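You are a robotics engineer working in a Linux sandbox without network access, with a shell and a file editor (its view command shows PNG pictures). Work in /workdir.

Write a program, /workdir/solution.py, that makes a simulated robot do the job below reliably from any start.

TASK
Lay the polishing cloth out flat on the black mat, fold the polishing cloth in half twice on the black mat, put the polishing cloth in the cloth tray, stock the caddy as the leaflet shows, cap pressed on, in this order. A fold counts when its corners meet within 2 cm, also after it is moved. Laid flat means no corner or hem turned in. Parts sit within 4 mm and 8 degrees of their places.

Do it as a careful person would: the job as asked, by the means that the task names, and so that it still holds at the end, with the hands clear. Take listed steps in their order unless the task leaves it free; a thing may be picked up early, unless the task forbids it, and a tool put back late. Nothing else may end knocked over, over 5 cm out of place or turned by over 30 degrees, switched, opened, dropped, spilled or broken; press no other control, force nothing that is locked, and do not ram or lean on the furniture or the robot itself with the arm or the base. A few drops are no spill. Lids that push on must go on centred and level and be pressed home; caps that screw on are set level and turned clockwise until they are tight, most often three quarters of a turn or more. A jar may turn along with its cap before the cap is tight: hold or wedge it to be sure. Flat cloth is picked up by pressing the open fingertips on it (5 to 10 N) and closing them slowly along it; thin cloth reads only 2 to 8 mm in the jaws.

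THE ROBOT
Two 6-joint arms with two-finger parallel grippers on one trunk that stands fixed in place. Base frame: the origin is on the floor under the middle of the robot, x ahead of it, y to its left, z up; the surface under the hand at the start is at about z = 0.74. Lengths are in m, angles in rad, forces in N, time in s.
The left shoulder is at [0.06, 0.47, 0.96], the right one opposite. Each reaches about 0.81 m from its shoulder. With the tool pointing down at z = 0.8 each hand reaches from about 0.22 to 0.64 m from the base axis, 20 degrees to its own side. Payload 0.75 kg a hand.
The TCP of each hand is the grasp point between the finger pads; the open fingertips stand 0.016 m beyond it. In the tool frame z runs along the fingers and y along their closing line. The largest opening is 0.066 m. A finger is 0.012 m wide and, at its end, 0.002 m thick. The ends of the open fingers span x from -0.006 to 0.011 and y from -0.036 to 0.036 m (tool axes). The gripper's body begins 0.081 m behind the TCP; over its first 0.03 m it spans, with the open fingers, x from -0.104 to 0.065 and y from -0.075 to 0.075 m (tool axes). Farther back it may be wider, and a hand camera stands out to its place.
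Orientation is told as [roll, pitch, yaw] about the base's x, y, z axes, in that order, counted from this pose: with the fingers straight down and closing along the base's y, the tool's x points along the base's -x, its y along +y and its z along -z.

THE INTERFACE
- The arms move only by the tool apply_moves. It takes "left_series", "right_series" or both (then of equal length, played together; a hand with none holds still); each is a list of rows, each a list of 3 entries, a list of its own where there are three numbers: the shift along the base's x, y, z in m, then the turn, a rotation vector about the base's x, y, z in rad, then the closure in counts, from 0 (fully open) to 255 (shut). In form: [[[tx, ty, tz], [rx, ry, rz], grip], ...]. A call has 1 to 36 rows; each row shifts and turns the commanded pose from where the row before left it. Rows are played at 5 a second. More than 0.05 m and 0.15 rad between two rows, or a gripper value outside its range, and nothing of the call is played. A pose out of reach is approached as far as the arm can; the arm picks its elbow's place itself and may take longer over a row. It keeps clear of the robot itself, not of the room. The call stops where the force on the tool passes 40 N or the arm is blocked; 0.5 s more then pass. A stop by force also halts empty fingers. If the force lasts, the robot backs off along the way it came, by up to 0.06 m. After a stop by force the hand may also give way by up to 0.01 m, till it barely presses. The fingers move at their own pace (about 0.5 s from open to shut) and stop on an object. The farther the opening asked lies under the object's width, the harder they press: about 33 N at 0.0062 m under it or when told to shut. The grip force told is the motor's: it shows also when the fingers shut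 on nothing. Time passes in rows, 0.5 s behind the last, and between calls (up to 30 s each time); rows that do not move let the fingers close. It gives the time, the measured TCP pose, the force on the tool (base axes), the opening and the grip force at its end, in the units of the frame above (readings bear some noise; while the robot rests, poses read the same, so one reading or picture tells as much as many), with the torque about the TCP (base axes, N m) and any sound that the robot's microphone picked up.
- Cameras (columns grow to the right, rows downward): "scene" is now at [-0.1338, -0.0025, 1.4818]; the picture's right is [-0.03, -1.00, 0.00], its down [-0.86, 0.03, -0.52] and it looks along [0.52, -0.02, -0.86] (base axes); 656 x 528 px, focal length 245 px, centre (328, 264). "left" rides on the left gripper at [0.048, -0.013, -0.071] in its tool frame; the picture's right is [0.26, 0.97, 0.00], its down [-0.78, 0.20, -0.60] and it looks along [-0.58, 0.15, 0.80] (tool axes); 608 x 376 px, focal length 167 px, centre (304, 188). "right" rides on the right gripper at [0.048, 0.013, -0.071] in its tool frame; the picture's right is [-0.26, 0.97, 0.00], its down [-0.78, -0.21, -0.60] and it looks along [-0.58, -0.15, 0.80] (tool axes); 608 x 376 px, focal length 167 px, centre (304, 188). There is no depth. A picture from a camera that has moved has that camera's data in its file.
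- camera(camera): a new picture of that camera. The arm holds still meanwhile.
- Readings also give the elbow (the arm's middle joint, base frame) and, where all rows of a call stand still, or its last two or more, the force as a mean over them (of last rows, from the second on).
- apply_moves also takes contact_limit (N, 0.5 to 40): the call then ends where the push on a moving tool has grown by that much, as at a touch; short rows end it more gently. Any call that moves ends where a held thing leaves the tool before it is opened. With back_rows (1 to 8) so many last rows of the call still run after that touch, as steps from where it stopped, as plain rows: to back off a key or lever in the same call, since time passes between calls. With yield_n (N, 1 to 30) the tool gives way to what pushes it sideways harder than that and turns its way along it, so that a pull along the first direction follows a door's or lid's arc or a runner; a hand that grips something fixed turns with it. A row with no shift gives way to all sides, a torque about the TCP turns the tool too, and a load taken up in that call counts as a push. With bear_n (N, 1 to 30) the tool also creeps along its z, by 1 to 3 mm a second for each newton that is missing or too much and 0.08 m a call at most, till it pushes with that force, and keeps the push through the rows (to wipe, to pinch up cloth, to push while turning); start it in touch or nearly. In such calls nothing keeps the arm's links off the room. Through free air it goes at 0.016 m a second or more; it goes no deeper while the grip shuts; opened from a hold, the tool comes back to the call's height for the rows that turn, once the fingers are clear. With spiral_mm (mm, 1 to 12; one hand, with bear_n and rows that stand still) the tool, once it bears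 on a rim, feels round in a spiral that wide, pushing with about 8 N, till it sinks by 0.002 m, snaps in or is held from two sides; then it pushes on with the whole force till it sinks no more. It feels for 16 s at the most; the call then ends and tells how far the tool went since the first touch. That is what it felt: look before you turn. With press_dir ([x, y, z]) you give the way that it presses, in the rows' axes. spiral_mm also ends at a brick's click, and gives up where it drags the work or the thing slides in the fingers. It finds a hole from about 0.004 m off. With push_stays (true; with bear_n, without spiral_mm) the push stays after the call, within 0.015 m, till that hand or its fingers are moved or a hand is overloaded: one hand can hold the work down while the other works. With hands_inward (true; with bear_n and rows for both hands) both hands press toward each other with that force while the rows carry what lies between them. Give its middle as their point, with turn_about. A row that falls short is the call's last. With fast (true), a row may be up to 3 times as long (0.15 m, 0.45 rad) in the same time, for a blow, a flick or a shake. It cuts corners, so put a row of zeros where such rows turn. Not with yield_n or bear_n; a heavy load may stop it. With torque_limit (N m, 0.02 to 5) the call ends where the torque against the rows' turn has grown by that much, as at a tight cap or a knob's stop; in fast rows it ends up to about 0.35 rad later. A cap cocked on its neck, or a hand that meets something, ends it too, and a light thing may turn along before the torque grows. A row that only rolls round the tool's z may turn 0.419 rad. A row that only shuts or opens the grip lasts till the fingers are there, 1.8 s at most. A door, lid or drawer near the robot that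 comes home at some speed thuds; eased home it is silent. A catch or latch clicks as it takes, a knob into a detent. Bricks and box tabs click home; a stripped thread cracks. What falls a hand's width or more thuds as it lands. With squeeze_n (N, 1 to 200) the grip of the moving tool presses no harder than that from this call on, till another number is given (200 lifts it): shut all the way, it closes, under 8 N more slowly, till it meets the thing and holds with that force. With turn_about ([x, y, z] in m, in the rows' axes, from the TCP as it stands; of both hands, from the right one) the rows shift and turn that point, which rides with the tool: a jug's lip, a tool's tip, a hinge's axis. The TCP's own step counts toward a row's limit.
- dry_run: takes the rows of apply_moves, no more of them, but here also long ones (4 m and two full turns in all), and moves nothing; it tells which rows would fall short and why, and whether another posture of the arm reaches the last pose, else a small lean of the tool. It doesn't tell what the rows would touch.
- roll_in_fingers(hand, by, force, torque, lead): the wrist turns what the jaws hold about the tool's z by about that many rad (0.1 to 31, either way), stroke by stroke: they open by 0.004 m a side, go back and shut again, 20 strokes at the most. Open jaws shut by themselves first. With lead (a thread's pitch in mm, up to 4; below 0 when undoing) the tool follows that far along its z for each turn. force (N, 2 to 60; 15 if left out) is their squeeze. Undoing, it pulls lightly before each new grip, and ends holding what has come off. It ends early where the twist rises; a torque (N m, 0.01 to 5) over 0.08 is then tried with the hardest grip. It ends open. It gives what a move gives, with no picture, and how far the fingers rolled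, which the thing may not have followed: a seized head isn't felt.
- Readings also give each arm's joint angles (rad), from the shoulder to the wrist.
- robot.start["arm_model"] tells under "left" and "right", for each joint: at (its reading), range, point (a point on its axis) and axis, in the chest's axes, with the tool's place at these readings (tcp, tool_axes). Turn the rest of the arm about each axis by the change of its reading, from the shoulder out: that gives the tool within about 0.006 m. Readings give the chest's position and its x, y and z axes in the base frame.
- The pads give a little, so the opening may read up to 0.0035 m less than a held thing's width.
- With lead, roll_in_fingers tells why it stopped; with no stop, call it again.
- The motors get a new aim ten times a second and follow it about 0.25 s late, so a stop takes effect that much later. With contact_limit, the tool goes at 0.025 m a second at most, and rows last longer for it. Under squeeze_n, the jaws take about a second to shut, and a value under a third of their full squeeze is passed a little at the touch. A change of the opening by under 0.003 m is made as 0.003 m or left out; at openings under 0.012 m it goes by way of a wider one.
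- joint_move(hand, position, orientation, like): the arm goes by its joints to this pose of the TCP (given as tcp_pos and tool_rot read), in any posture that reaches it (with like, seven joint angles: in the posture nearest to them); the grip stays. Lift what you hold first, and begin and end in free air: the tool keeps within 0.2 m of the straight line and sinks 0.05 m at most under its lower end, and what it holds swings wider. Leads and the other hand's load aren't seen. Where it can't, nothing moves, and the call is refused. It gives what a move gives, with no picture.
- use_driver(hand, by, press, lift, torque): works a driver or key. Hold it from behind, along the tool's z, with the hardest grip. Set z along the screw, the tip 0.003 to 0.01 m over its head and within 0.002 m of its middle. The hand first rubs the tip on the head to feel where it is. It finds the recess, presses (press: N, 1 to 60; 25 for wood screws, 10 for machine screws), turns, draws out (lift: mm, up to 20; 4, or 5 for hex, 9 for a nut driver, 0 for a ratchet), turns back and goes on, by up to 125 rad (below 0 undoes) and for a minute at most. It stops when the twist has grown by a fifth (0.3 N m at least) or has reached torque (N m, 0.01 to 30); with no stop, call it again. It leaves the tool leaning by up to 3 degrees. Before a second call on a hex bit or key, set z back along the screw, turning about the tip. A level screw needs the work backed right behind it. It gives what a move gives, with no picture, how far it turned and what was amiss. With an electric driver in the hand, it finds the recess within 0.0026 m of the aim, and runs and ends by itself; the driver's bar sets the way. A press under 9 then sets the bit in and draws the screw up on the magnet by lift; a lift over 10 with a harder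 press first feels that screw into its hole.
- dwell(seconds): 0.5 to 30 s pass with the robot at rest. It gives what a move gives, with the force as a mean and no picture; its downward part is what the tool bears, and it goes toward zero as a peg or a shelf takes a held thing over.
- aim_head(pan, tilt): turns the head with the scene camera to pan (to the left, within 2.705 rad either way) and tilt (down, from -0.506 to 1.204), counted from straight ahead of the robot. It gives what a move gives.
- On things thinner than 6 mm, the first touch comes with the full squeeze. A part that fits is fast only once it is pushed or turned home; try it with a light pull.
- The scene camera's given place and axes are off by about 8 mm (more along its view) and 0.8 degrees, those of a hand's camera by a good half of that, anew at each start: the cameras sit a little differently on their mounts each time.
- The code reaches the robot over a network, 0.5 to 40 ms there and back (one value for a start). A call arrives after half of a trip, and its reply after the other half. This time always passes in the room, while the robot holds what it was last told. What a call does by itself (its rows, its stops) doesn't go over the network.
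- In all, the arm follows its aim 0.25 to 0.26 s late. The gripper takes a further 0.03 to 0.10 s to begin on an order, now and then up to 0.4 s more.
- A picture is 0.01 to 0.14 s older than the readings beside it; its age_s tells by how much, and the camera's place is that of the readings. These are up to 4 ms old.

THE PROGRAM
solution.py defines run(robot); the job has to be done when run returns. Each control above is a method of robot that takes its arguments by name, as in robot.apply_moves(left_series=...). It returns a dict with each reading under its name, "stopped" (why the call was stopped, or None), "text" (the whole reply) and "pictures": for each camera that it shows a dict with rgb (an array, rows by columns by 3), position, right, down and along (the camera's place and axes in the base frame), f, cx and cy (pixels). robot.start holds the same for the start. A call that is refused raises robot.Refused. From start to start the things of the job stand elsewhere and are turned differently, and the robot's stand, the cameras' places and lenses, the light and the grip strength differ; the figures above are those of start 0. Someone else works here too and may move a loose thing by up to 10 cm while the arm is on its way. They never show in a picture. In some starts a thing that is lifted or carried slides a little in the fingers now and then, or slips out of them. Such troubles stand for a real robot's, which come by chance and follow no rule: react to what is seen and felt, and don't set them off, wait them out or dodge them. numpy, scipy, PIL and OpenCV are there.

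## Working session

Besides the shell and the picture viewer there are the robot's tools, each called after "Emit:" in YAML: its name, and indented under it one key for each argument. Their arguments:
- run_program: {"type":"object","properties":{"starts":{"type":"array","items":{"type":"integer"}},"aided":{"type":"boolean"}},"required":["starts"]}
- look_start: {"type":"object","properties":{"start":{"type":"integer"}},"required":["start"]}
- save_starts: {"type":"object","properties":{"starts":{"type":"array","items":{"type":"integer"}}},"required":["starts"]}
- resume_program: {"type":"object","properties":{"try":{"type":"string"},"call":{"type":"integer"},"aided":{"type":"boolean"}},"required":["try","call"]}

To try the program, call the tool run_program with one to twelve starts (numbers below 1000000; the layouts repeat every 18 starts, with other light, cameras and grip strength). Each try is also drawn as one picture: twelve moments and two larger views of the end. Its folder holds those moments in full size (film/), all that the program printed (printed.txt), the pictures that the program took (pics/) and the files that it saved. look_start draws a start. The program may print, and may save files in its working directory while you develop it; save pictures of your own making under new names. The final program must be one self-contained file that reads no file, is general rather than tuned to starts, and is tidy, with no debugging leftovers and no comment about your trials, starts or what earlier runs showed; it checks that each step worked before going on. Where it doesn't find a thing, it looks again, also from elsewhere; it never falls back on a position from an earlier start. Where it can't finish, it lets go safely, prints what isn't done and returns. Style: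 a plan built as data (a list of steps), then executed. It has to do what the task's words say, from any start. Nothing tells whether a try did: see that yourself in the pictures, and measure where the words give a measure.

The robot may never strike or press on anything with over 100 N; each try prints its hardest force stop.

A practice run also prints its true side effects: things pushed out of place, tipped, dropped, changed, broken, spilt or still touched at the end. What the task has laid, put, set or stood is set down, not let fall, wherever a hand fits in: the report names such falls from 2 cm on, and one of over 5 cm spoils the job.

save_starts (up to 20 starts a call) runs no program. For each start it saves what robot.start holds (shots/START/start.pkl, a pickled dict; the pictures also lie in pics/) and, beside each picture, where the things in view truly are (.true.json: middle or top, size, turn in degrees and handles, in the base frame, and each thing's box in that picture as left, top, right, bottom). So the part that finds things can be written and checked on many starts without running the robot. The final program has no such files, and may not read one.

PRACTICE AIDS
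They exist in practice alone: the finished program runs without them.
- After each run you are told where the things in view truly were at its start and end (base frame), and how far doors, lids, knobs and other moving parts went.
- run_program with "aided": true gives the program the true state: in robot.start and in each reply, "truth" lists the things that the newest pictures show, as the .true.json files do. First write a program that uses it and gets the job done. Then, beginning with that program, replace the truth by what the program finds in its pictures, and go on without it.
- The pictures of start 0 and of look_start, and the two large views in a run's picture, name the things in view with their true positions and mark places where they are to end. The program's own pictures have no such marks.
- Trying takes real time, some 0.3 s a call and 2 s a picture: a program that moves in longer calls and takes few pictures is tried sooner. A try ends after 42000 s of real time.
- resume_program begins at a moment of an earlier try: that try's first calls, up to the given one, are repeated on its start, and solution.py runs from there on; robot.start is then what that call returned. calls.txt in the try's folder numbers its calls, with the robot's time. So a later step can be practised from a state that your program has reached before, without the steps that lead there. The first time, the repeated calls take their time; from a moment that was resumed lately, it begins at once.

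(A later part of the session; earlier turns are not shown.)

```bash
cd /workdir; cat dev/src/00_base.py dev/src/10_arm.py
```

```text
"""Fold the polishing cloth, put it in its tray and stock the cleaning caddy."""
import itertools
from dataclasses import dataclass

import cv2
import numpy as np
from scipy import ndimage
from scipy.optimize import least_squares
from scipy.spatial.transform import Rotation

TABLE = 0.74
MAT_TOP = TABLE + 0.002
MAT_SIDE = 0.42
UP = np.array([0.0, 0.0, 1.0])
HANDS = ("left", "right")


class Failed(Exception):
    """A step that did not work."""


# ---------------------------------------------------------------- geometry

def rot_z(a):
    c, s = np.cos(a), np.sin(a)
    return np.array([[c, -s, 0.0], [s, c, 0.0], [0.0, 0.0, 1.0]])


def rot_y(a):
    c, s = np.cos(a), np.sin(a)
    return np.array([[c, 0.0, s], [0.0, 1.0, 0.0], [-s, 0.0, c]])


def turn(vector):
    return cv2.Rodrigues(np.asarray(vector, float))[0]


def turn_vector(matrix):
    return Rotation.from_matrix(matrix).as_rotvec()


def unit(v):
    v = np.asarray(v, float)
    return v / max(np.linalg.norm(v), 1e-12)


def wrap(a):
    return (a + np.pi) % (2 * np.pi) - np.pi


def bearing(v):
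    return np.arctan2(v[1], v[0])


def heading(a):
    return np.array([np.cos(a), np.sin(a), 0.0])


def at_height(p, z):
    return np.array([p[0], p[1], z])


def apart(a, b):
    """Level distance of two places."""
    return float(np.hypot(a[0] - b[0], a[1] - b[1]))


FINGERS_DOWN = np.diag([-1.0, 1.0, -1.0])


def tool_axes(yaw, lean=0.0):
    """Fingers closing level, across the way `yaw`, and leaning that way by `lean`."""
    return rot_z(yaw) @ rot_y(-lean) @ FINGERS_DOWN


# ---------------------------------------------------------------- arms

UPPER_ARM = np.array([0.05955, 0.0, 0.3])
FOREARM = 0.3
HAND_LENGTH = 0.1997
JOINT_LOW = np.array([-3.0, -1.75, 0.36, -3.0, -1.75, -2.98])
JOINT_HIGH = np.array([3.0, 1.19, 3.04, 3.0, 2.12, 2.98])
JOINT_PLAY = np.array([2.0, 8.5, 6.0, 1.0, 2.0, 3.5]) * 1e-3
JOINT_STIFFNESS = np.array([90.0, 205.0, 265.0, 45.0, 105.0, 20.0])
ARM_ERROR_SPREAD = np.r_[[0.008] * 3, [0.006] * 2, 0.015, 0.008, 0.008, [0.04] * 3,
                         [0.006] * 3, [0.006] * 3]
NO_ERROR = np.zeros(len(ARM_ERROR_SPREAD))
OPENING = 0.066
FINGERTIP = np.array([0.0035, 0.0, 0.016])
# The hand as balls in the tool's frame: x, y, z, radius. A finger's y counts from its pad.
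FINGER_BALLS = np.array([[0.003, 0.001, 0.011, 0.005], [0.003, 0.004, -0.002, 0.007],
                         [0.002, 0.008, -0.020, 0.011], [0.0, 0.013, -0.042, 0.018],
                         [0.0, 0.016, -0.066, 0.022]])
HAND_BALLS = np.array([[0.0, 0.048, -0.100, 0.030], [0.0, -0.048, -0.100, 0.030],
                       [0.0, 0.0, -0.105, 0.038], [0.052, 0.0, -0.078, 0.022],
                       [-0.050, 0.0, -0.135, 0.030], [-0.095, 0.012, -0.125, 0.032],
                       [-0.095, -0.012, -0.125, 0.032], [0.0, 0.0, -0.150, 0.040]])


def read_axes(angles):
    return Rotation.from_euler("xyz", angles).as_matrix() @ FINGERS_DOWN


def picture_axes(picture):
    u, _, v = np.linalg.svd(np.stack([picture["right"], picture["down"], picture["along"]], 1))
    return u @ v


class Arm:
    """Kinematics of one arm. `error` holds the shoulder's shift and tilt, the joints'
    offsets and the shift and turn of the camera's mount."""

    def __init__(self, name, start):
        self.name = name
        self.side = 1 if name == "left" else -1
        self.shoulder = np.add(start["chest position"], start["arm_model"][name]["point"][1])
        self.error = NO_ERROR
        self.lead = np.zeros(6)
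        self.push = np.zeros(6)
        self.grip = 0
        self.read(start)
        picture = start["pictures"][name]
        place, axes = self.forward(self.joints, NO_ERROR)
        self.mount = axes.T @ (picture["position"] - place), axes.T @ picture_axes(picture)

    def read(self, reply):
        q, s = reply[self.name + "_joint angles"], -self.side
        self.joints = self.refine(np.array([s * q[0], q[1], q[3], s * q[4], q[5], s * q[6]]),
                                  reply[self.name + "_tcp_pos"],
                                  read_axes(reply[self.name + "_tool_rot"]))
        self.width = reply[self.name + "_width"]
        self.force = np.array(reply[self.name + "_contact_force"])

    def refine(self, joints, place, axes):
        """Coarse joint readings, sharpened by the pose read with them."""
        def miss(q):
            p, r = self.forward(q, NO_ERROR)
            return np.r_[p - place, 0.2 * turn_vector(r @ axes.T)]
        now = miss(joints)
        slope = np.stack([(miss(joints + d) - now) / 1e-5 for d in 1e-5 * np.eye(6)], 1)
        return joints - np.linalg.solve(slope.T @ slope + 1e-3 * np.eye(6), slope.T @ now)

    def chain(self, joints, error=None):
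        """Elbow, wrist and the tool's axes."""
        e = self.error if error is None else error
        q = joints + e[5:11]
        waist = turn([e[3], e[4], 0.0]) @ rot_z(q[0])
        elbow = self.shoulder + e[:3] + waist @ rot_y(q[1]) @ UPPER_ARM
        forearm = waist @ rot_y(q[1] + q[2])
        axes = forearm @ rot_z(q[3]) @ rot_y(q[4]) @ rot_z(q[5])
        return elbow, elbow + FOREARM * forearm[:, 2], axes

    def forward(self, joints, error=None):
        _, wrist, axes = self.chain(joints, error)
        return wrist + HAND_LENGTH * axes[:, 2], axes

    def camera_pose(self, joints, error=None):
        e = self.error if error is None else error
        place, axes = self.forward(joints, e)
        return place + axes @ (self.mount[0] + e[11:14]), axes @ turn(e[14:17]) @ self.mount[1]

    def inverse(self, place, axes, near=None):
        """Joint readings for a true pose, the wrist unrolled or else nearest to `near`."""
        e = self.error
        base = turn([e[3], e[4], 0.0])
        wrist = base.T @ (place - HAND_LENGTH * axes[:, 2] - self.shoulder - e[:3])
        upper, span = np.linalg.norm(UPPER_ARM), np.linalg.norm(wrist)
        cosine = (span ** 2 - upper ** 2 - FOREARM ** 2) / (2 * upper * FOREARM)
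        if abs(cosine) >= 1:
            return None
        bend, crook = np.arccos(cosine), np.arctan2(UPPER_ARM[0], UPPER_ARM[2])
        waist = bearing(wrist)
        lift = (np.arctan2(np.hypot(wrist[0], wrist[1]), wrist[2]) - crook
                - np.arctan2(FOREARM * np.sin(bend), upper + FOREARM * cosine))
        m = (base @ rot_z(waist) @ rot_y(lift + bend + crook)).T @ axes
        roll, pitch = np.arctan2(m[1, 2], m[0, 2]), np.arccos(np.clip(m[2, 2], -1, 1))
        options = []
        for r, p in ((roll, pitch), (wrap(roll + np.pi), -pitch)):
            rest = (rot_z(r) @ rot_y(p)).T @ m
            options.append(np.array([waist, lift, bend + crook, r, p, bearing(rest[:, 0])]) - e[5:11])
        best = min(options, key=lambda q: abs(q[3] - (0.0 if near is None else near[3])))
        return best if (best > JOINT_LOW).all() and (best < JOINT_HIGH).all() else None

    @property
    def pose(self):
        return self.forward(self.joints)

    @property
    def place(self):
        return self.pose[0]

    @property
    def tip(self):
        place, axes = self.pose
        return place + axes @ FINGERTIP

    def give(self, force, offset):
        """How far the soft joints give when the tool's point `offset` pushes with `force`."""
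        poses = [self.forward(self.joints + d) for d in np.r_[np.zeros((1, 6)), 1e-5 * np.eye(6)]]
        points = np.array([place + axes @ offset for place, axes in poses])
        return (points[1:] - points[0]) @ force / 1e-5 / JOINT_STIFFNESS

    def balls(self, joints, width):
        """Middles and radii of balls that fill the fingers, the hand and the forearm."""
        elbow, wrist, axes = self.chain(joints)
        finger = FINGER_BALLS + [0.0, width / 2, 0.0, 0.0]
        hand = np.r_[finger, finger * [1, -1, 1, 1], HAND_BALLS]
        middles = wrist + (hand[:, :3] + [0.0, 0.0, HAND_LENGTH]) @ axes.T
        return np.r_[middles, np.linspace(wrist, elbow, 6)], np.r_[hand[:, 3], [0.05] * 6]

    def outward(self, place):
        return bearing(np.asarray(place)[:2] - self.shoulder[:2])

    def strain(self, pose):
        """Grows as a pose nears full stretch, a straight wrist or a joint's end."""
        q = self.inverse(*pose)
        if q is None or q[2] < 0.42:
            return np.inf
        return (4 * max(0.0, 0.75 - q[2]) + 4 * max(0.0, 0.4 - q[4]) + 0.2 * abs(q[3])
                + max(0.0, abs(q[5]) - 2.2))

    def within_reach(self, point, axes, offset=FINGERTIP):
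        """The pose with the tool's point `offset` at `point`, leaning outward if it has to."""
        hinge = np.cross(heading(self.outward(point)), UP)
        for elbow, lean in itertools.product((0.55, 0.4), np.arange(0.0, 1.0, 0.03)):
            leaning = turn(lean * hinge) @ axes
            joints = self.inverse(point - leaning @ offset, leaning)
            if joints is not None and joints[2] > elbow:
                return point - leaning @ offset, leaning
        raise Failed(f"a place is out of the {self.name} arm's reach")


def gap_between(a, b):
    """The least gap of two sets of balls."""
    return float((np.linalg.norm(a[0][:, None] - b[0], axis=2) - a[1][:, None] - b[1]).min())


def closure(width):
    return int(round(np.clip(255 * (1 - width / OPENING), 0, 255)))


def blend(a, b, share):
    return a[0] + share * (b[0] - a[0]), turn(share * turn_vector(b[1] @ a[1].T)) @ a[1]


def steps_between(a, b, pace):
    """Rows needed from one pose to the next at `pace` metres a row."""
    spin = np.linalg.norm(turn_vector(b[1] @ a[1].T))
    return max(np.linalg.norm(b[0] - a[0]) / pace, spin / min(0.11, 6 * pace))


class Rig:
    """The robot, moved in true poses."""

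    def __init__(self, robot):
        self.robot = robot
        self.arms = {name: Arm(name, robot.start) for name in HANDS}
        self.left, self.right = self.arms["left"], self.arms["right"]
        self.scene_error = np.zeros(6)

    def call(self, control, **arguments):
        try:
            reply = getattr(self.robot, control)(**arguments)
        except self.robot.Refused as refusal:
            raise Failed(f"the robot refused a move ({refusal})") from None
        for arm in self.arms.values():
            arm.read(reply)
            if reply["stopped"]:
                arm.push, arm.lead = np.zeros(6), np.zeros(6)
        return reply

    def rows(self, arm, path):
        """Rows along a joint path, led by the joints' friction."""
        rows, before = [], arm.joints
        aim = arm.forward(before + arm.lead, NO_ERROR)
        for joints in path:
            arm.lead = np.clip(arm.lead + 8 * (joints - before), -JOINT_PLAY, JOINT_PLAY)
            place, axes = arm.forward(joints + arm.lead, NO_ERROR)
            shift, spin = place - aim[0], turn_vector(axes @ aim[1].T)
            share = min(1.0, 0.0495 / (np.linalg.norm(shift) + 1e-9),
                        0.148 / (np.linalg.norm(spin) + 1e-9))
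            rows.append([(share * shift).tolist(), (share * spin).tolist(), arm.grip])
            aim, before = (aim[0] + share * shift, turn(share * spin) @ aim[1]), joints
        return rows

    def play(self, paths, **options):
        """Runs joint paths of equal length; tells why they were stopped, if they were."""
        series = {arm.name + "_series": self.rows(arm, path) for arm, path in paths.items()}
        for first in range(0, len(next(iter(series.values()))), 36):
            part = {name: rows[first:first + 36] for name, rows in series.items()}
            stopped = self.call("apply_moves", **part, **options)["stopped"]
            if stopped:
                return stopped
        return None

    def follow(self, routes, pace=0.025, **options):
        """Straight lines through each arm's poses, the arms keeping in step."""
        poses = {arm: [arm.pose] + list(route) for arm, route in routes.items()}
        paths = {arm: [arm.joints] for arm in routes}
        for leg in range(len(next(iter(routes.values())))):
            count = max(steps_between(p[leg], p[leg + 1], pace) for p in poses.values())
            count = max(1, int(np.ceil(count - 0.05)))
            for (arm, p), k in itertools.product(poses.items(), range(1, count + 1)):
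                joints = arm.inverse(*blend(p[leg], p[leg + 1], k / count), near=paths[arm][-1])
                if joints is None and k == count:
                    raise Failed(f"a place is out of the {arm.name} arm's reach")
                paths[arm].append(paths[arm][-1] if joints is None else joints)
        return self.play({arm: path[1:] for arm, path in paths.items()}, **options)

    def settle(self, goals, within=0.001, tries=4):
        """Corrects what the soft joints have left undone."""
        for _ in range(tries):
            off = {arm: [goal] for arm, goal in goals.items()
                   if steps_between(arm.pose, goal, within) > 1}
            if not off or self.follow(off):
                break

    def swing(self, goals, pace=0.04):
        """Goes by the joints, through free air."""
        ends = {arm: arm.inverse(*goal) for arm, goal in goals.items()}
        if any(end is None for end in ends.values()):
            raise Failed("a place is out of reach")
        plain = {arm: end for arm, end in ends.items() if min(arm.joints[4], end[4]) > 0.12}
        count = 1
        for arm, end in plain.items():
            poses = [arm.forward(q) for q in np.linspace(arm.joints, end, 9)]
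            longest = max(steps_between(a, b, pace) for a, b in zip(poses, poses[1:]))
            count = max(count, int(np.ceil(8 * longest)))
        if plain and self.play({arm: np.linspace(arm.joints, end, count + 1)[1:] for arm, end in plain.items()}):
            raise Failed("a hand was stopped on its way")
        for arm, end in ends.items():
            if arm not in plain or np.abs(arm.joints - end).max() > 0.3:
                self.take_posture(arm, end)

    def take_posture(self, arm, joints):
        place, axes = arm.forward(joints, NO_ERROR)
        q, s, before = joints.tolist(), -arm.side, arm.joints
        self.call("joint_move", hand=arm.name, position=place.tolist(),
                  orientation=Rotation.from_matrix(axes @ FINGERS_DOWN).as_euler("xyz").tolist(),
                  like=[s * q[0], q[1], 0.0, q[2], s * q[3], q[4], s * q[5]])
        arm.lead = JOINT_PLAY * np.sign(joints - before)
        if np.linalg.norm(arm.place - arm.forward(joints)[0]) > 0.04:
            raise Failed(f"the {arm.name} arm did not arrive")

    def stand(self, closures, **options):
        """Rows that only work the fingers."""
        series = {}
        for arm, values in closures.items():
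            series[arm.name + "_series"] = [[[0, 0, 0], [0, 0, 0], int(v)] for v in values]
            arm.grip = int(values[-1])
        return self.call("apply_moves", **series, **options)

    def bear(self, forces, offset=FINGERTIP):
        """Aims the joints so far beyond where they are that the tools push straight, without drift."""
        series = {}
        for arm, force in forces.items():
            push = arm.give(force, offset)
            old, new = (arm.forward(arm.joints + q, NO_ERROR) for q in (arm.push, push))
            count = int(np.ceil(steps_between(old, new, 0.006))) + 1
            row = [((new[0] - old[0]) / count).tolist(), (turn_vector(new[1] @ old[1].T) / count).tolist(), arm.grip]
            series[arm], arm.push = [row] * count, push
        length = max(map(len, series.values())) + 2
        return self.call("apply_moves", **{
            arm.name + "_series": rows + [[[0, 0, 0], [0, 0, 0], arm.grip]] * (length - len(rows))
            for arm, rows in series.items()})["stopped"]

    def press(self, arms, force, offset=FINGERTIP):
        """Comes down from just above a surface till each tool bears on it with about `force`."""
        asked = dict.fromkeys(arms, 0.0)
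        missing = dict.fromkeys(arms, force + 2.0)
        for _ in range(6):
            asked = {arm: asked[arm] + missing[arm] for arm in missing}
            if self.bear({arm: -value * UP for arm, value in asked.items()}, offset):
                raise Failed("a hand struck something")
            missing = {arm: force - arm.force[2] for arm in asked if abs(force - arm.force[2]) > 0.2 * force}
            if not missing:
                break

    def ease(self, arms):
        self.bear({arm: np.zeros(3) for arm in arms})

    def nudge(self, shifts, closures=None, rows=2):
        """Shifts the commanded poses, whatever the hands touch, while the fingers go to `closures`."""
        series = {}
        for arm, shift in shifts.items():
            last = arm.grip if closures is None else closures
            grips, arm.grip = np.linspace(arm.grip, last, rows + 1)[1:], last
            series[arm.name + "_series"] = [[(shift / rows).tolist(), [0, 0, 0], int(g)] for g in grips]
        return self.call("apply_moves", **series)["stopped"]

    def open_to(self, arms, width):
        self.stand({arm: [closure(width)] * 2 for arm in arms})

    def look(self, arm=None):
        """A picture from a hand's camera, or else from the head's."""
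        name = arm.name if arm else "scene"
        picture = self.robot.camera(camera=name)["pictures"][name]
        return View(self, arm, picture)
```

```bash
cd /workdir; cat dev/src/20_calib.py dev/src/25_survey.py dev/src/30_see.py
```

```text
# ---------------------------------------------------------------- cameras

class View:
    """A picture with the true place of its camera."""

    def __init__(self, rig, arm, picture):
        self.rig, self.arm = rig, arm
        self.rgb = np.asarray(picture["rgb"])
        self.f, self.centre = picture["f"], np.array([picture["cx"], picture["cy"]]) - 0.5
        self.given = np.asarray(picture["position"], float), picture_axes(picture)
        if arm:
            axes = self.given[1] @ arm.mount[1].T
            self.joints = arm.refine(arm.joints, self.given[0] - axes @ arm.mount[0], axes)
            self.width = arm.width
        self.place, self.axes = self.pose()

    def pose(self, error=None):
        if self.arm:
            return self.arm.camera_pose(self.joints, error)
        e = self.rig.scene_error if error is None else error
        return self.given[0] + e[:3], turn(e[3:]) @ self.given[1]

    def pixels(self, points):
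        c = (np.asarray(points) - self.place) @ self.axes
        return self.centre + self.f * c[..., :2] / np.maximum(c[..., 2:], 1e-3)

    def rays(self, pixels):
        c = (np.asarray(pixels, float) - self.centre) / self.f
        return np.concatenate([c, np.ones_like(c[..., :1])], -1) @ self.axes.T

    def on_level(self, pixels, z):
        d = self.rays(pixels)
        return self.place + d * (z - self.place[2]) / np.minimum(d[..., 2:], -1e-3)

    def shows(self, pixels, margin=2):
        size = np.array(self.rgb.shape[1::-1])
        return ((pixels >= margin) & (pixels < size - 1 - margin)).all(-1)


def sample(image, pixels):
    return ndimage.map_coordinates(image, [pixels[..., 1], pixels[..., 0]], order=1, mode="nearest")


def edge_points(channel, strength, blur=1.0):
    """Places of steepest rise, finer than a pixel, with the way of the rise."""
    smooth = cv2.GaussianBlur(channel.astype(np.float32), (0, 0), blur)
    slope = np.dstack([cv2.Sobel(smooth, cv2.CV_32F, 1, 0), cv2.Sobel(smooth, cv2.CV_32F, 0, 1)]) / 8
    size = np.linalg.norm(slope, axis=2)
    v, u = np.nonzero(size[4:-4, 4:-4] > strength)
    v, u = v + 4, u + 4
    points, normals, peak = np.c_[u, v].astype(float), slope[v, u] / size[v, u, None], size[v, u]
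    before, after = sample(size, points - normals), sample(size, points + normals)
    points += normals * (0.5 * (before - after) / np.minimum(before - 2 * peak + after, -1e-6))[:, None]
    keep = (peak > before) & (peak >= after)
    return points[keep], normals[keep]


def colours_at(rgb, pixels):
    smooth = cv2.GaussianBlur(rgb.astype(np.float32), (0, 0), 0.8)
    return np.stack([sample(smooth[..., k], pixels) for k in range(3)], -1)


def is_green(c):
    return (c[..., 1] > 1.22 * c[..., 0]) & (c[..., 1] > 1.15 * c[..., 2])


def table_outline(view, hidden=None):
    """Where the green top ends: pixels, the way into the green, and whether it meets the mat."""
    rgb = view.rgb.astype(np.float32)
    points, normals = edge_points(rgb[..., 1] - rgb[..., 0], 3.0)
    inner, outer = colours_at(rgb, points + 3 * normals), colours_at(rgb, points - 3 * normals)
    keep = is_green(inner) & (outer[:, 1] < 1.15 * outer[:, 0])
    if hidden is not None:
        keep &= sample(hidden.astype(np.float32), points) < 0.5
    dark = (outer.max(1) < 0.95 * inner[:, 1]) & (outer[:, 2] > 0.72 * outer[:, 0])
    return points[keep], normals[keep], dark[keep]


class Room:
    """The mat and the table's edges: x, y, yaw of the mat; near, far, right, left, yaw of the top."""

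    def __init__(self, numbers):
        self.numbers = np.array(numbers, float)
        x, y, self.mat_yaw, self.near, self.far, self.right, self.left, yaw = self.numbers
        self.mat = np.array([x, y, MAT_TOP])
        square = np.array([[-1, -1, 0], [1, -1, 0], [1, 1, 0], [-1, 1, 0]]) * MAT_SIDE / 2
        self.mat_corners = self.mat + square @ rot_z(self.mat_yaw).T
        self.top_corners = np.array([[self.near, self.right, TABLE], [self.near, self.left, TABLE],
                                     [self.far, self.left, TABLE], [self.far, self.right, TABLE]]) @ rot_z(yaw).T

    def edges(self):
        rings = self.mat_corners, self.top_corners
        return np.concatenate(rings), np.concatenate([np.roll(r, -1, 0) for r in rings])

    def mat_margin(self, points):
        """How far inside the mat's edge the points lie."""
        local = (np.asarray(points)[..., :2] - self.mat[:2]) @ rot_z(self.mat_yaw)[:2, :2]
        return MAT_SIDE / 2 - np.abs(local).max(-1)


def edge_planes(room, pose):
    """The room's edges as the camera sees them: both ends, and the plane through them."""
    a, b = ((ends - pose[0]) @ pose[1] for ends in room.edges())
    planes = np.cross(a, b)
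    return a, b, planes / np.hypot(planes[:, 0], planes[:, 1])[:, None]


def match_edges(view, outline, room, pose, gate):
    """Pairs outline points with the room's edges: their rays, the edges' numbers, their weights."""
    points, normals, dark = outline
    rays = np.c_[points - view.centre, np.full(len(points), view.f)]
    a, b, planes = edge_planes(room, pose)
    fits = ((rays @ np.cross(planes, a).T > 0) & (rays @ np.cross(b, planes).T > 0)
            & (normals @ planes[:, :2].T > 0.95))
    fits[:, :4] &= dark[:, None]
    miss = np.where(fits, np.abs(rays @ planes.T), np.inf)
    keep = miss.min(1) < gate
    edge, miss = miss.argmin(1)[keep], miss.min(1)[keep]
    crowd = np.maximum(np.bincount(edge, minlength=8)[edge] / 40, 1)
    return rays[keep], edge, 1 / np.sqrt(crowd * (1 + (3 * miss / gate) ** 2))


def rough_room(view):
    """First idea of the mat and the table from the head's picture."""
    points, normals, dark = table_outline(view)
    places = view.on_level(points, TABLE)
    ways = view.on_level(points + normals, TABLE) - places
    ways /= np.linalg.norm(ways, axis=1, keepdims=True)

    def line(axis, sign, chosen):
        values = places[chosen & (sign * ways[:, axis] > 0.8) & (np.abs(places).max(1) < 1.5), axis]
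        if len(values) < 20:
            raise Failed("the table's edges are not in view")
        return values[np.argmax([(np.abs(values - v) < 0.012).sum() for v in values])]

    every = np.ones(len(points), bool)
    near, right, left = line(0, 1, places[:, 0] < 0.4), line(1, 1, ~dark), line(1, -1, places[:, 1] > 0.3)
    far = line(0, -1, every & (places[:, 0] > 0.8))
    rim = dark & (places[:, 0] > near + 0.012) & (places[:, 1] > right + 0.03) & (places[:, 1] < left - 0.03)
    best = None
    for yaw in np.radians(np.arange(-44, 46, 2)):
        local, local_ways = places[rim] @ rot_z(yaw), ways[rim] @ rot_z(yaw)
        middle, votes = np.zeros(3), 0
        for axis in (0, 1):
            along = np.abs(local_ways[:, axis]) > 0.9
            guesses = local[along, axis] - np.sign(local_ways[along, axis]) * MAT_SIDE / 2
            if len(guesses):
                support = (np.abs(guesses[:, None] - guesses) < 0.005).sum(1)
                middle[axis], votes = guesses[support.argmax()], votes + support.max()
        if best is None or votes > best[0]:
            best = votes, rot_z(yaw) @ middle, yaw
    if best[0] < 80:
        raise Failed("the mat is not in view")
    return Room([best[1][0], best[1][1], best[2], near, far, right, left, 0.0])


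def adjust(rig, room, views, outlines, gates):
    """Fits the cameras' and arms' errors and the room to the edges in all the pictures."""
    spans = {None: slice(8, 14), rig.left: slice(14, 31), rig.right: slice(31, 48)}
    state = np.r_[room.numbers, rig.scene_error, rig.left.error, rig.right.error]
    prior = np.r_[room.numbers, np.zeros(40)]
    spread = np.r_[[0.05] * 8, [0.008] * 3, [0.014] * 3, ARM_ERROR_SPREAD, ARM_ERROR_SPREAD]
    for gate in gates:
        normal, pull = np.diag(spread ** -2.0), (prior - state) / spread ** 2
        found = {}
        for view, outline in zip(views, outlines):
            span = spans[view.arm]
            rays, edge, weight = match_edges(view, outline, Room(state[:8]), view.pose(state[span]), gate)
            weight = weight * min(1.0, 4 / gate)

            def miss(s):
                return weight * np.einsum("ij,ij->i", rays, edge_planes(Room(s[:8]), view.pose(s[span]))[2][edge])

            now, free = miss(state), np.r_[0:8, span]
            slope = np.stack([(miss(state + d) - now) / 1e-6 for d in 1e-6 * np.eye(48)[free]], 1)
            normal[np.ix_(free, free)] += slope.T @ slope
            pull[free] -= slope.T @ now
            found.setdefault(view.arm, []).append(len(edge) / max(len(outline[0]), 1))
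        state = state + np.linalg.solve(normal, pull)
    rig.scene_error, rig.left.error, rig.right.error = (state[span] for span in spans.values())
    for view in views:
        view.place, view.axes = view.pose()
    return Room(state[:8]), {arm: float(np.mean(shares)) for arm, shares in found.items()}


def finger_shadow(views):
    """Pixels that are dark in all of a hand's pictures."""
    brightest = np.max([cv2.blur(view.rgb[..., 1], (3, 3)) for view in views], 0)
    return cv2.dilate((brightest < 0.45 * np.percentile(brightest, 75)).astype(np.uint8), np.ones((7, 7))) > 0


# ---------------------------------------------------------------- the job's state

# For the left hand, mirrored for the right: x, y, z, yaw from outward, lean, spin.
SURVEY_POSES = (
    (0.36, 0.16, 0.98, -0.1, -0.25, 0.0),
    (0.33, 0.15, 0.93, -0.2, 0.35, 1.0),
    (0.44, 0.13, 0.93, 0.5, 0.10, 2.1),
    (0.53, 0.17, 0.95, -0.7, 0.30, 0.6),
    (0.55, 0.30, 0.94, 0.1, 0.00, -0.9),
    (0.47, 0.20, 0.92, -0.1, 0.45, -2.1),
    (0.38, 0.33, 0.95, -0.8, 0.20, -0.3),
    (0.30, 0.22, 0.96, 0.6, 0.15, -0.7),
)


class Job:
    """The rig and what is known of the room and the things."""

    def __init__(self, robot):
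        self.rig = Rig(robot)
        self.room = None

    def rest_pose(self, arm):
        return np.array([0.2, arm.side * 0.44, 1.03]), tool_axes(-arm.side * 0.2)

    def park(self, *arms):
        """Lifts the hands and takes them out of the head's view of the table."""
        arms = arms or self.rig.arms.values()
        away = [arm for arm in arms if np.linalg.norm(arm.place - self.rest_pose(arm)[0]) > 0.04]
        low = {arm: [arm.within_reach(at_height(arm.tip, 0.9), arm.pose[1])]
               for arm in away if arm.tip[2] < 0.88}
        if low:
            self.rig.follow(low, 0.035)
        if away:
            self.rig.swing({arm: self.rest_pose(arm) for arm in away})

    def overview(self):
        self.park()
        return self.rig.look()


def survey(job):
    """Calibrates cameras and arms on the edges of the mat and the table."""
    rig = job.rig
    rig.call("aim_head", pan=0.0, tilt=0.95)
    scene = job.overview()
    room = rough_room(scene)
    room, _ = adjust(rig, room, [scene], [table_outline(scene)], (10, 6, 4))
    taken = {arm: [] for arm in rig.arms.values()}
    for x, y, z, yaw, lean, spin in SURVEY_POSES:
        goals = {}
        for arm in taken:
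            place = np.array([x, arm.side * y, z])
            axes = tool_axes(arm.outward(place) + arm.side * yaw, lean) @ rot_z(arm.side * spin)
            goals[arm] = place, axes
        rig.swing(goals)
        rig.call("dwell", seconds=0.5)
        for arm, views in taken.items():
            views.append(rig.look(arm))
    views, outlines = [scene], [table_outline(scene)]
    for own in taken.values():
        hidden = finger_shadow(own)
        views += own
        outlines += [table_outline(view, hidden) for view in own]
    job.room, shares = adjust(rig, room, views, outlines, (30, 25, 20, 14, 10, 6, 4, 3, 2, 2, 1.5))
    if min(shares.values()) < 0.25:
        raise Failed("the pictures of the mat and the table do not agree")


# ---------------------------------------------------------------- seeing the things

class Plan:
    """A picture redrawn as seen from above, on one level."""

    def __init__(self, view, z, low, high, step=0.001):
        self.low, self.step, self.z = np.asarray(low, float)[:2], step, z
        xs, ys = (np.arange(low[k], high[k], step) for k in (0, 1))
        self.places = np.dstack(np.meshgrid(xs, ys, [z], indexing="ij"))
        pixels = view.pixels(self.places).astype(np.float32)
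        self.seen = view.shows(pixels) & ((self.places - view.place) @ view.axes[:, 2] > 0.01)
        self.rgb = cv2.remap(view.rgb, pixels, None, cv2.INTER_CUBIC).astype(np.float32)
        self.rgb[~self.seen] = 0

    def outline(self, mask):
        contours, _ = cv2.findContours(mask.astype(np.uint8), cv2.RETR_EXTERNAL, cv2.CHAIN_APPROX_NONE)
        contour = max(contours, key=cv2.contourArea)[:, 0, ::-1]
        return np.c_[self.low + self.step * contour, np.full(len(contour), self.z)]

    def at(self, image, points):
        cells = (np.asarray(points)[..., :2] - self.low) / self.step
        return ndimage.map_coordinates(image.astype(np.float32), np.moveaxis(cells, -1, 0), order=1)


def table_plan(view, room, z, step=0.001):
    return Plan(view, z, (room.near - 0.01, room.right), (room.far - 0.12, room.left + 0.08), step)


def blobs(mask, least):
    """The mask's connected parts of at least `least` pixels, largest first."""
    count, labels, stats, _ = cv2.connectedComponentsWithStats(mask.astype(np.uint8))
    order = sorted(range(1, count), key=lambda k: -stats[k, 4])
    return [labels == k for k in order if stats[k, 4] >= least]


def is_yellow(c):
    r, g, b = c[..., 0], c[..., 1], c[..., 2]
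    return (g > 0.64 * r) & (g < 1.08 * r) & (b < 0.47 * g) & (r > 40)


def is_white(c):
    return (c[..., 2] > 0.55 * c[..., 0]) & (c[..., 1] < 1.08 * c[..., 0]) & (c[..., 1] > 0.78 * c[..., 0]) & (c[..., 1] > 95)


def box_around(points):
    """The least rectangle round level points: middle, yaw of its first side, and sides."""
    (x, y), sides, angle = cv2.minAreaRect((points[:, :2] * 1000).astype(np.float32))
    return np.array([x / 1000, y / 1000, points[0, 2]]), np.radians(angle), np.array(sides) / 1000


@dataclass
class Tip:
    """A corner of the cloth's outline, the ways of its two edges, and how unlike a hem's corner it is."""
    place: np.ndarray
    ways: list
    doubt: float
    blunt: float


class Cloth:
    """The cloth's outline from above. Its corners run near left, near right, far right, far left."""

    def __init__(self, view, room, z=MAT_TOP + 0.001):
        self.plan = plan = table_plan(view, room, z)
        parts = blobs(is_yellow(plan.rgb), 4000)
        if not parts:
            raise Failed("the cloth is not in view")
        tint = np.minimum(plan.rgb[..., 0], plan.rgb[..., 1]) - plan.rgb[..., 2]
        rim = cv2.dilate(parts[0].astype(np.uint8), np.ones((5, 5))) > 0
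        core = cv2.erode(parts[0].astype(np.uint8), np.ones((7, 7))) > 0
        self.mask = ndimage.binary_fill_holes(blobs(core | rim & (tint > 0.48 * np.median(tint[parts[0]])), 1)[0])
        self.outline = plan.outline(self.mask)
        self.area = self.mask.sum() * plan.step ** 2
        self.middle = plan.places[self.mask].mean(0)
        self.centre, yaw, sides = box_around(self.outline)
        quarter = int(np.round(yaw / (np.pi / 2)))
        self.yaw, self.sides = yaw - quarter * np.pi / 2, np.roll(sides, quarter)
        self.ahead, self.leftward = heading(self.yaw), heading(self.yaw + np.pi / 2)
        diagonals = [a * self.ahead + b * self.leftward for a, b in ((-1, 1), (-1, -1), (1, -1), (1, 1))]
        self.corners = np.array([self.outline[np.argmax(self.outline @ d)] + 0.001 * d for d in diagonals])

    @property
    def is_flat(self):
        """All four corners are out, and no hem is turned in."""
        edges = np.roll(self.corners, -1, 0) - self.corners
        lengths = np.linalg.norm(edges, axis=1)
        inside = np.abs(np.cross(self.outline[:, None] - self.corners, edges)[..., 2] / lengths).min(1)
        square = [tip.place for tip in self.tips() if tip.doubt < 1.6]
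        return (lengths.min() > 0.278 and self.area > 0.0855 and inside.max() < 0.016
                and all(any(apart(corner, place) < 0.01 for place in square) for corner in self.corners))

    def tips(self):
        """Points of the outline that look like a corner of the hem."""
        smooth = ndimage.gaussian_filter1d(self.outline, 1.5, axis=0, mode="wrap")
        run = np.r_[0.0, np.cumsum(np.linalg.norm(np.diff(smooth, axis=0), axis=1))]
        ring = np.stack([np.interp(np.arange(0.0, run[-1], 0.001), run, c) for c in smooth.T], 1)
        back, on = np.roll(ring, 24, 0) - ring, np.roll(ring, -24, 0) - ring
        sense = np.sign(np.cross(ring, np.roll(ring, -1, 0))[:, 2].sum())
        angles = np.arctan2(sense * np.cross(on, back)[:, 2], (on * back).sum(1)) % (2 * np.pi)
        tips = []
        for k in np.nonzero((angles == ndimage.minimum_filter1d(angles, 41, mode="wrap")) & (angles < 2.25))[0]:
            legs = [ring[(k + side * np.arange(7, 38)) % len(ring)] for side in (-1, 1)]
            ways = [unit(leg[-8:].mean(0) - leg[:8].mean(0)) for leg in legs]
            bent = sum(np.std(np.cross(leg, way)[:, 2]) for leg, way in zip(legs, ways))
            doubt = abs(np.arccos(np.clip(ways[0] @ ways[1], -1, 1)) - np.pi / 2) / 0.35 + bent / 0.002
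            steps = np.linalg.lstsq(np.c_[ways[0], -ways[1]], legs[1].mean(0) - legs[0].mean(0), rcond=None)[0]
            blunt = np.linalg.norm(ring - legs[0].mean(0) - steps[0] * ways[0], axis=1).min()
            tips.append(Tip(ring[k] - 0.002 * unit(ways[0] + ways[1]), ways, doubt, blunt))
        return tips

    def free_mat(self, room, beyond=0.0):
        """For each place of the plan, how far it is from the mat's edge and from other things."""
        plan = self.plan
        inside = room.mat_margin(plan.places) > 0
        bare = inside & ~ndimage.binary_dilation(self.mask, iterations=5)
        bright = plan.rgb.max(-1)
        things = ndimage.binary_opening(bare & (bright > 1.9 * np.percentile(bright[bare], 30)), iterations=3)
        things |= ndimage.binary_opening(~inside & ~self.mask & is_white(plan.rgb), iterations=3)
        return ndimage.distance_transform_edt((room.mat_margin(plan.places) > -beyond) & ~things) * plan.step

    def rim(self, start, way):
        """Where a line from a point in the cloth leaves it."""
        line = start + np.arange(0.0, 0.45, 0.001)[:, None] * way
        return line[np.nonzero(self.plan.at(self.mask, line) > 0.5)[0].max(initial=0)]
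```

```bash
cd /workdir; cat dev/src/40_cloth.py; cat dev/dbg.py dev/xh.py dev/x9.py
```

```text
# ---------------------------------------------------------------- handling the cloth

CLOTH_SIDE = 0.30
CLOTH_IN_JAWS = 0.0009
PINCH_OPENING = 0.048
PINCH_FORCE = [8.0]
DRAG_REACH = 0.69


@dataclass
class Hold:
    """A pinch: its place, the tool's yaw and lean, and what it costs the arm."""
    arm: Arm
    point: np.ndarray
    yaw: float
    lean: float
    cost: float = 0.0

    def pose(self, height=0.0):
        axes = tool_axes(self.yaw, self.lean)
        return self.point + height * UP - axes @ FINGERTIP, axes

    def balls(self):
        return self.arm.balls(self.arm.inverse(*self.pose()), PINCH_OPENING)


def surface_under(room, point):
    return at_height(point, MAT_TOP if room.mat_margin(point) > -0.02 else TABLE)


def holds_at(arm, point, across, twist=0.0):
    """The ways to pinch at a point with the jaws closing about along `across`, best first."""
    holds = []
    for side, off, lean in itertools.product((-1, 1), np.unique([-twist, -twist / 2, 0.0, twist / 2, twist]),
                                             np.arange(-0.7, 0.75, 0.1)):
        hold = Hold(arm, point, bearing(across) + side * np.pi / 2 + off, lean)
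        hold.cost = (max(arm.strain(hold.pose(h)) for h in (0.0, 0.03)) + 2 * abs(lean) + 2 * abs(off)
                     + 0.1 * abs(wrap(hold.yaw - arm.outward(point))))
        if np.isfinite(hold.cost):
            holds.append(hold)
    return sorted(holds, key=lambda hold: hold.cost)


def hold_pair(lefts, rights):
    """The best two pinches that keep the hands apart, with their cost."""
    shapes = {id(hold): hold.balls() for hold in lefts[:40] + rights[:40]}
    for pair in sorted(itertools.product(lefts[:40], rights[:40]), key=lambda p: p[0].cost + p[1].cost):
        if gap_between(*(shapes[id(hold)] for hold in pair)) > 0.02:
            return list(pair), pair[0].cost + pair[1].cost
    return None, np.inf


def pinch(rig, holds, opening=PINCH_OPENING):
    """Presses the open fingertips on the cloth and gathers it between them."""
    for attempt in range(3):
        empty = [hold for hold in holds if attempt == 0 or hold.arm.width < CLOTH_IN_JAWS]
        for hold in empty:
            hold.arm.grip = closure(opening + 0.006 * attempt)
        if attempt == 0:
            rig.swing({h.arm: h.arm.within_reach(h.point + 0.09 * UP, h.pose()[1]) for h in holds})
        else:
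            rig.follow({h.arm: [h.pose(0.025)] for h in empty}, 0.008)
        low = {hold.arm: hold.pose(0.007) for hold in empty}
        rig.follow({arm: [pose] for arm, pose in low.items()}, 0.018)
        rig.settle(low, 0.001, 3)
        rig.press(low, PINCH_FORCE[0] + 2 * attempt)
        before = [(h.arm.name[0], mm(h.arm.tip - h.point), round(float(h.arm.force[2])), round(float(np.degrees(h.arm.pose[1][2, 1])), 1)) for h in empty]
        rig.nudge({arm: 0 * UP for arm in low}, 255, rows=7)
        rig.ease(low)
        note('pinch', *[f'{b} w{h.arm.width * 1e3:.1f}' for b, h in zip(before, empty)])
        if all(hold.arm.width > CLOTH_IN_JAWS for hold in holds):
            return
    rig.open_to([hold.arm for hold in holds], opening)
    raise Failed("the fingers did not pick the cloth up")


def carry(rig, routes, pace=0.018):
    """Takes the fingertips through their places and axes; the cloth must stay in the jaws."""
    for station in zip(*routes.values()):
        goals = {arm: [arm.within_reach(*pose)] for arm, pose in zip(routes, station)}
        for _ in range(3):
            stopped = rig.follow(goals, pace)
            if any(arm.width < CLOTH_IN_JAWS / 2 for arm in routes):
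                raise Failed("the cloth slipped out of the fingers")
            if not stopped:
                break
            if "left the tool" not in stopped:
                raise Failed("a hand struck something")


def spread(rig, outward):
    """Lets go with the fingertips on the mat, so that they smooth the pinch out."""
    rig.press(outward, 5.0)
    rig.nudge({arm: way * PINCH_OPENING / 2 for arm, way in outward.items()}, closure(PINCH_OPENING), rows=5)
    rig.ease(outward)


def tauten(rig, most):
    """Parts the hands till the cloth between them is taut; gives their span."""
    span = apart(rig.left.tip, rig.right.tip)
    while span < most:
        line = unit(at_height(rig.left.tip - rig.right.tip, 0.0))
        carry(rig, {arm: [(arm.tip + arm.side * 0.005 * line, arm.pose[1])] for arm in rig.arms.values()})
        before, span = span, apart(rig.left.tip, rig.right.tip)
        if span < before + 0.003 or (rig.right.force - rig.left.force) @ line > 2 * 6.0:
            break
    note('span', round(span, 3), round((rig.right.force - rig.left.force)[1] / 2))
    return span


def hang_and_lay(rig, axes, end, way, length, widest=0.0):
    """Lifts the cloth till it hangs free, then draws it down along `way`, so that the middle of
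    the hands comes to `end`. Two hands keep it taut."""
    def stations(point, span):
        line = np.cross(UP, way) * np.sign(way[0])
        return {arm: (point + arm.side * span / 2 * line, axes[arm]) for arm in axes}

    def go(route, pace):
        carry(rig, {arm: [station[arm] for station in route] for arm in axes}, pace)

    span = max(apart(rig.left.tip, rig.right.tip), 0.185) if widest else 0.0
    start = at_height(end - (length + 0.025) * way, MAT_TOP + length + 0.04)
    go([{arm: (at_height(arm.tip, start[2]), arm.pose[1]) for arm in axes}, stations(start, span)], 0.02)
    if widest:
        span = tauten(rig, widest)
    rig.call("dwell", seconds=0.5); peek(rig)
    go([stations(point, span) for point in (start - 0.02 * UP, end - 0.008 * way + 0.014 * UP)], 0.015); peek(rig)
    go([stations(end, span)], 0.015)


def best_place(cloth, room, yaw):
    """Where on the mat the open cloth has most room."""
    free = cloth.free_mat(room)
    side = np.linspace(-1, 1, 31)
    border = np.r_[[(a, b, 0) for a in side for b in (-1, 1)], [(a, b, 0) for a in (-1, 1) for b in side]]
    border = border @ rot_z(yaw).T * CLOTH_SIDE / 2
    steps = np.arange(-0.06, 0.061, 0.005)
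    places = room.mat + np.array([(x, y, 0.0) for x in steps for y in steps])
    clear = cloth.plan.at(free, places[:, None] + border).min(1)
    liked = room.mat + [-0.03, 0.0, 0.0]
    return places[np.argmax(np.minimum(clear, 0.03) - 0.1 * np.linalg.norm(places - liked, axis=1))]


def drag(job, cloth, goal):
    """Draws the cloth toward `goal` by its leading edge, as far as one hand reaches."""
    rig = job.rig
    way = at_height(goal - cloth.middle, 0.0)
    normal = max((cloth.ahead, -cloth.ahead, cloth.leftward, -cloth.leftward), key=lambda n: n @ way)
    edge = np.cross(UP, normal)
    aside = np.clip(0.13 * (way @ edge) / (way @ normal), -0.08, 0.08)
    point = surface_under(job.room, cloth.rim(cloth.middle + aside * edge, normal) - 0.02 * normal)
    options = []
    for arm in rig.arms.values():
        shares = [s for s in np.linspace(0, 1, 41) if apart(point + s * way, arm.shoulder) < DRAG_REACH]
        for hold in holds_at(arm, point, edge, 0.3)[:1] if shares else ():
            options.append((max(shares) - 0.05 * hold.cost, max(shares), hold))
    if not options:
        raise Failed("the cloth is out of reach")
    _, share, hold = max(options, key=lambda option: option[0])
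    pinch(rig, [hold], 0.045)
    axes = tool_axes(hold.yaw)
    carry(rig, {hold.arm: [(at_height(point + s * way, MAT_TOP + 0.01), axes)
                           for s in np.linspace(0, share, 4)[1:]]}, 0.02)
    spread(rig, {hold.arm: 0 * UP})


def corner_holds(job, cloth):
    """Pinches at the two points most likely to be neighbouring corners of the hem."""
    best, least, free = None, np.inf, cloth.free_mat(job.room, 0.03)
    for tips in itertools.permutations(cloth.tips(), 2):
        line = tips[0].place - tips[1].place
        doubt, choices = tips[0].doubt + tips[1].doubt, []
        for tip, arm, toward in zip(tips, job.rig.arms.values(), (-unit(line), unit(line))):
            along, other = sorted(tip.ways, key=lambda way: -way @ toward)
            doubt += (np.arccos(np.clip(along @ toward, -1, 1)) / 0.4) ** 2
            point = surface_under(job.room, tip.place + 0.027 * along + 0.013 * other)
            choices.append((arm, point, along))
        if not 0.1 < np.linalg.norm(line) < 0.33 or doubt >= least:
            continue
        if min(cloth.plan.at(free, [point for _, point, _ in choices])) < 0.02:
            continue
        pair, cost = hold_pair(*(holds_at(*choice, 0.4) for choice in choices))
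        cost = doubt + 0.4 * cost + 0.3 * abs(wrap(bearing(line) - np.pi / 2))
        if cost < least:
            best, least = pair, cost
    return best


def shake_out(job, cloth, holds):
    """Hangs the cloth from two corners and lays it on the mat, the held hem leading."""
    rig = job.rig
    place, yaw = best_place(cloth, job.room, job.room.mat_yaw), job.room.mat_yaw
    line = holds[0].point - holds[1].point
    way = heading(yaw) * np.sign(np.cross(line, cloth.middle - holds[1].point)[2])
    pinch(rig, holds)
    turned = wrap(yaw + np.pi / 2 - bearing(line))
    axes = {hold.arm: tool_axes(hold.yaw + turned) for hold in holds}
    hang_and_lay(rig, axes, place + (CLOTH_SIDE / 2 - 0.008) * way + 0.008 * UP, way, CLOTH_SIDE - 0.008, 0.27)
    across = {arm: at_height(axes[arm][:, 1], 0.0) for arm in axes}
    spread(rig, {arm: a * np.sign(a @ (arm.tip - place)) for arm, a in across.items()})


def trail_out(job, cloth, attempt):
    """Hangs the cloth from one corner and lays it down, to bring other corners out."""
    tips = sorted(cloth.tips(), key=lambda tip: tip.doubt)
    for tip in np.roll(tips, -(attempt % 2)):
        diagonal = unit(tip.ways[0] + tip.ways[1])
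        point = surface_under(job.room, tip.place + 0.03 * diagonal)
        holds = [hold for arm in job.rig.arms.values() for hold in holds_at(arm, point, diagonal, 0.6)]
        if holds and point[0] > job.room.near + 0.03:
            hold = min(holds, key=lambda hold: hold.cost)
            pinch(job.rig, [hold])
            end = job.room.mat + [0.13, hold.arm.side * 0.1, 0.012]
            hang_and_lay(job.rig, {hold.arm: tool_axes(hold.yaw)}, end, unit([1.0, hold.arm.side * 0.5, 0.0]), 0.36)
            job.rig.open_to([hold.arm], PINCH_OPENING)
            return
    raise Failed("no corner of the cloth is within reach")


def lay_flat(job):
    for attempt in range(MAXTRY[0]):
        cloth = Cloth(job.overview(), job.room)
        goal = best_place(cloth, job.room, cloth.yaw if cloth.is_flat else job.room.mat_yaw)
        on_mat = cloth.plan.at(cloth.free_mat(job.room), cloth.outline).min() > 0.006
        report(job, cloth, on_mat)
        if cloth.is_flat and on_mat:
            return cloth
        try:
            if cloth.is_flat or apart(cloth.middle, goal) > 0.08:
                drag(job, cloth, goal)
            elif holds := corner_holds(job, cloth):
                shake_out(job, cloth, holds)
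            else:
                trail_out(job, cloth, attempt)
        except Failed as trouble:
            print("Laying the cloth out again:", trouble)
            let_cloth_go(job)
    raise Failed("the cloth does not lie flat")
MAXTRY = [5]


def let_cloth_go(job):
    """Lowers whatever cloth is in the jaws to the mat, and opens them."""
    rig = job.rig
    holding = [arm for arm in rig.arms.values() if arm.grip == 255 and arm.width > CLOTH_IN_JAWS / 2]
    if holding:
        rig.follow({arm: [arm.within_reach(at_height(arm.tip + [0.05, 0, 0], MAT_TOP + 0.025), arm.pose[1])]
                    for arm in holding}, 0.02)
    rig.open_to(rig.arms.values(), PINCH_OPENING)


def fold_once(job, cloth):
    """Both hands take the cloth's middle line up and lay the hanging halves down on each other."""
    rig, room = job.rig, job.room
    near_left, near_right, far_right, far_left = cloth.corners
    sides = (near_left + far_left) / 2, (near_right + far_right) / 2
    line = unit(sides[0] - sides[1])
    holds = [Hold(arm, at_height(cloth.rim(side - 0.03 * arm.side * line, arm.side * line), MAT_TOP)
                  - 0.022 * arm.side * line, bearing(-arm.side * line), 0.35)
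             for arm, side in zip(rig.arms.values(), sides)]
    pinch(rig, holds)
    ahead, leftward = heading(room.mat_yaw), heading(room.mat_yaw + np.pi / 2)
    middle = best_place(cloth, room, room.mat_yaw) + 0.04 * ahead + 0.012 * UP
    axes = {arm: tool_axes(bearing(-arm.side * leftward), 0.35) for arm in rig.arms.values()}
    hang_and_lay(rig, axes, middle, ahead, CLOTH_SIDE / 2 - PINCH_OPENING / 2, 0.265)
    rig.open_to(axes, 0.03)
import pickle, time, os
np.set_printoptions(precision=4, suppress=True, linewidth=170)
TRUTH = {}
NCALL = [0]
def note_truth(r):
    for t in r.get('truth') or []:
        TRUTH[t['name'] + ('*' if 'top' in t else '')] = t
class Spy:
    def __init__(self, robot):
        self.robot, self.start, self.Refused = robot, robot.start, robot.Refused
        note_truth(robot.start)
    def __getattr__(self, name):
        def f(**kw):
            r = getattr(self.robot, name)(**kw)
            NCALL[0] += 1
            note_truth(r)
            if r.get('stopped'): print('   [call %d stopped: %s]' % (NCALL[0], str(r['stopped'])[:150]))
            return r
        return f
def mine(job, p):
    m = TRUTH['black mat*']['top']
    return job.room.mat + (np.asarray(p) - m) @ rot_z(job.room.mat_yaw).T
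def cloth_truth(job, tag=''):
    t = TRUTH['polishing cloth']
    c = mine(job, t['own_corners'])
    print(tag, 'call', NCALL[0], 'open', t['lies_open'], 'top', t['top_z'], 'corners', np.round(c, 3).tolist(), 'clock %.0f' % (time.time() - T0))
    return c
def save_state(job):
    r = job.rig
    d = {k: v for k, v in vars(job).items() if k not in ('rig', 'room')}
    pickle.dump((job.room.numbers, r.scene_error, {h: (a.error, a.mount, a.lead, a.grip) for h, a in r.arms.items()}, TRUTH, NCALL[0]), open('state%d.pkl' % NCALL[0], 'wb'))
def load_state(robot, path):
    room, se, arms, tr, NCALL[0] = pickle.load(open(path, 'rb'))
    TRUTH.update(tr)
    rb = Spy(robot)
    st = dict(pickle.load(open('/workdir/shots/0/start.pkl', 'rb')))
    real = rb.start
    rb.start = st
    job = Job(rb)
    job.room, job.rig.scene_error = Room(room), se
    for h, a in job.rig.arms.items():
        a.error, a.mount, a.lead, a.grip = arms[h]
        if 'left_width' in real: a.read(real)
    job.rig.call('dwell', seconds=0.5)
    return job
T0 = time.time()
def run(robot):
    import traceback
    try: main(robot)
    except Exception as e:
        print('ERR', repr(e), [f'{f.name}:{f.lineno}' for f in traceback.extract_tb(e.__traceback__)][1:])
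def mm(v): return (np.asarray(v) * 1e3).round().astype(int).tolist()
def note(*a): print(' ', *a)
PEEK = [False]
def peek(rig):
    if PEEK[0]:
        rig.look(); print('   corners', [mm(np.array(c) - [0, 0, .742]) for c in TRUTH['polishing cloth']['own_corners']])
def variant():
    for i in range(100):
        try:
            os.close(os.open('/workdir/v/lock%d' % i, os.O_CREAT | os.O_EXCL)); return i
        except FileExistsError: pass
def tip_pose(tip, axes): return tip - axes @ FINGERTIP, axes
def gaps(job, tag, pairs):
    t = TRUTH['polishing cloth']; c = mine(job, t['own_corners'])
    print(tag, NCALL[0], t['lies_open'], t['top_z'], [mm(c[i] - c[j]) for i, j in pairs])
    return c
def near_pairs(job, lim=0.1):
    c = np.array(TRUTH['polishing cloth']['own_corners'])
    return [(i, j) for i in range(4) for j in range(i) if np.linalg.norm(c[i] - c[j]) < lim]
def report(job, cl, on_mat):
    t = TRUTH['polishing cloth']; c = mine(job, t['own_corners'])
    print('look', NCALL[0], 'flat' if cl.is_flat else 'no', int(on_mat), 'open', t['lies_open'], t['top_z'], 'edges', mm(np.linalg.norm(c - np.roll(c, 1, 0), axis=1)), '%.4f' % cl.area)
    save_state(job)
def main(robot):
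    V = variant(); print('variant', V)
    job = Job(Spy(robot)); rig = job.rig; L, R = rig.left, rig.right
    survey(job); MAXTRY[0] = 6
    cl = lay_flat(job)
    fold_once(job, cl)
    cl = Cloth(job.overview(), job.room); gaps(job, 'fold1', near_pairs(job)); print('  ', mm(cl.sides), round(cl.yaw, 2)); save_state(job)
    p = at_height(cl.centre, MAT_TOP + .001) + [-.02, 0.02, -.045][V % 3] * cl.ahead
    pinch(rig, [Hold(R, p, cl.yaw, 0)], 0.06)
    hang_and_lay(rig, {R: tool_axes(0)}, np.array([p[0], job.room.mat[1] - .1, MAT_TOP + .016]), -np.eye(3)[1], 0.12)
    rig.open_to([R], .03)
    cl = Cloth(job.overview(), job.room); gaps(job, 'fold2', near_pairs(job)); print('  ', mm(cl.sides)); save_state(job)
```

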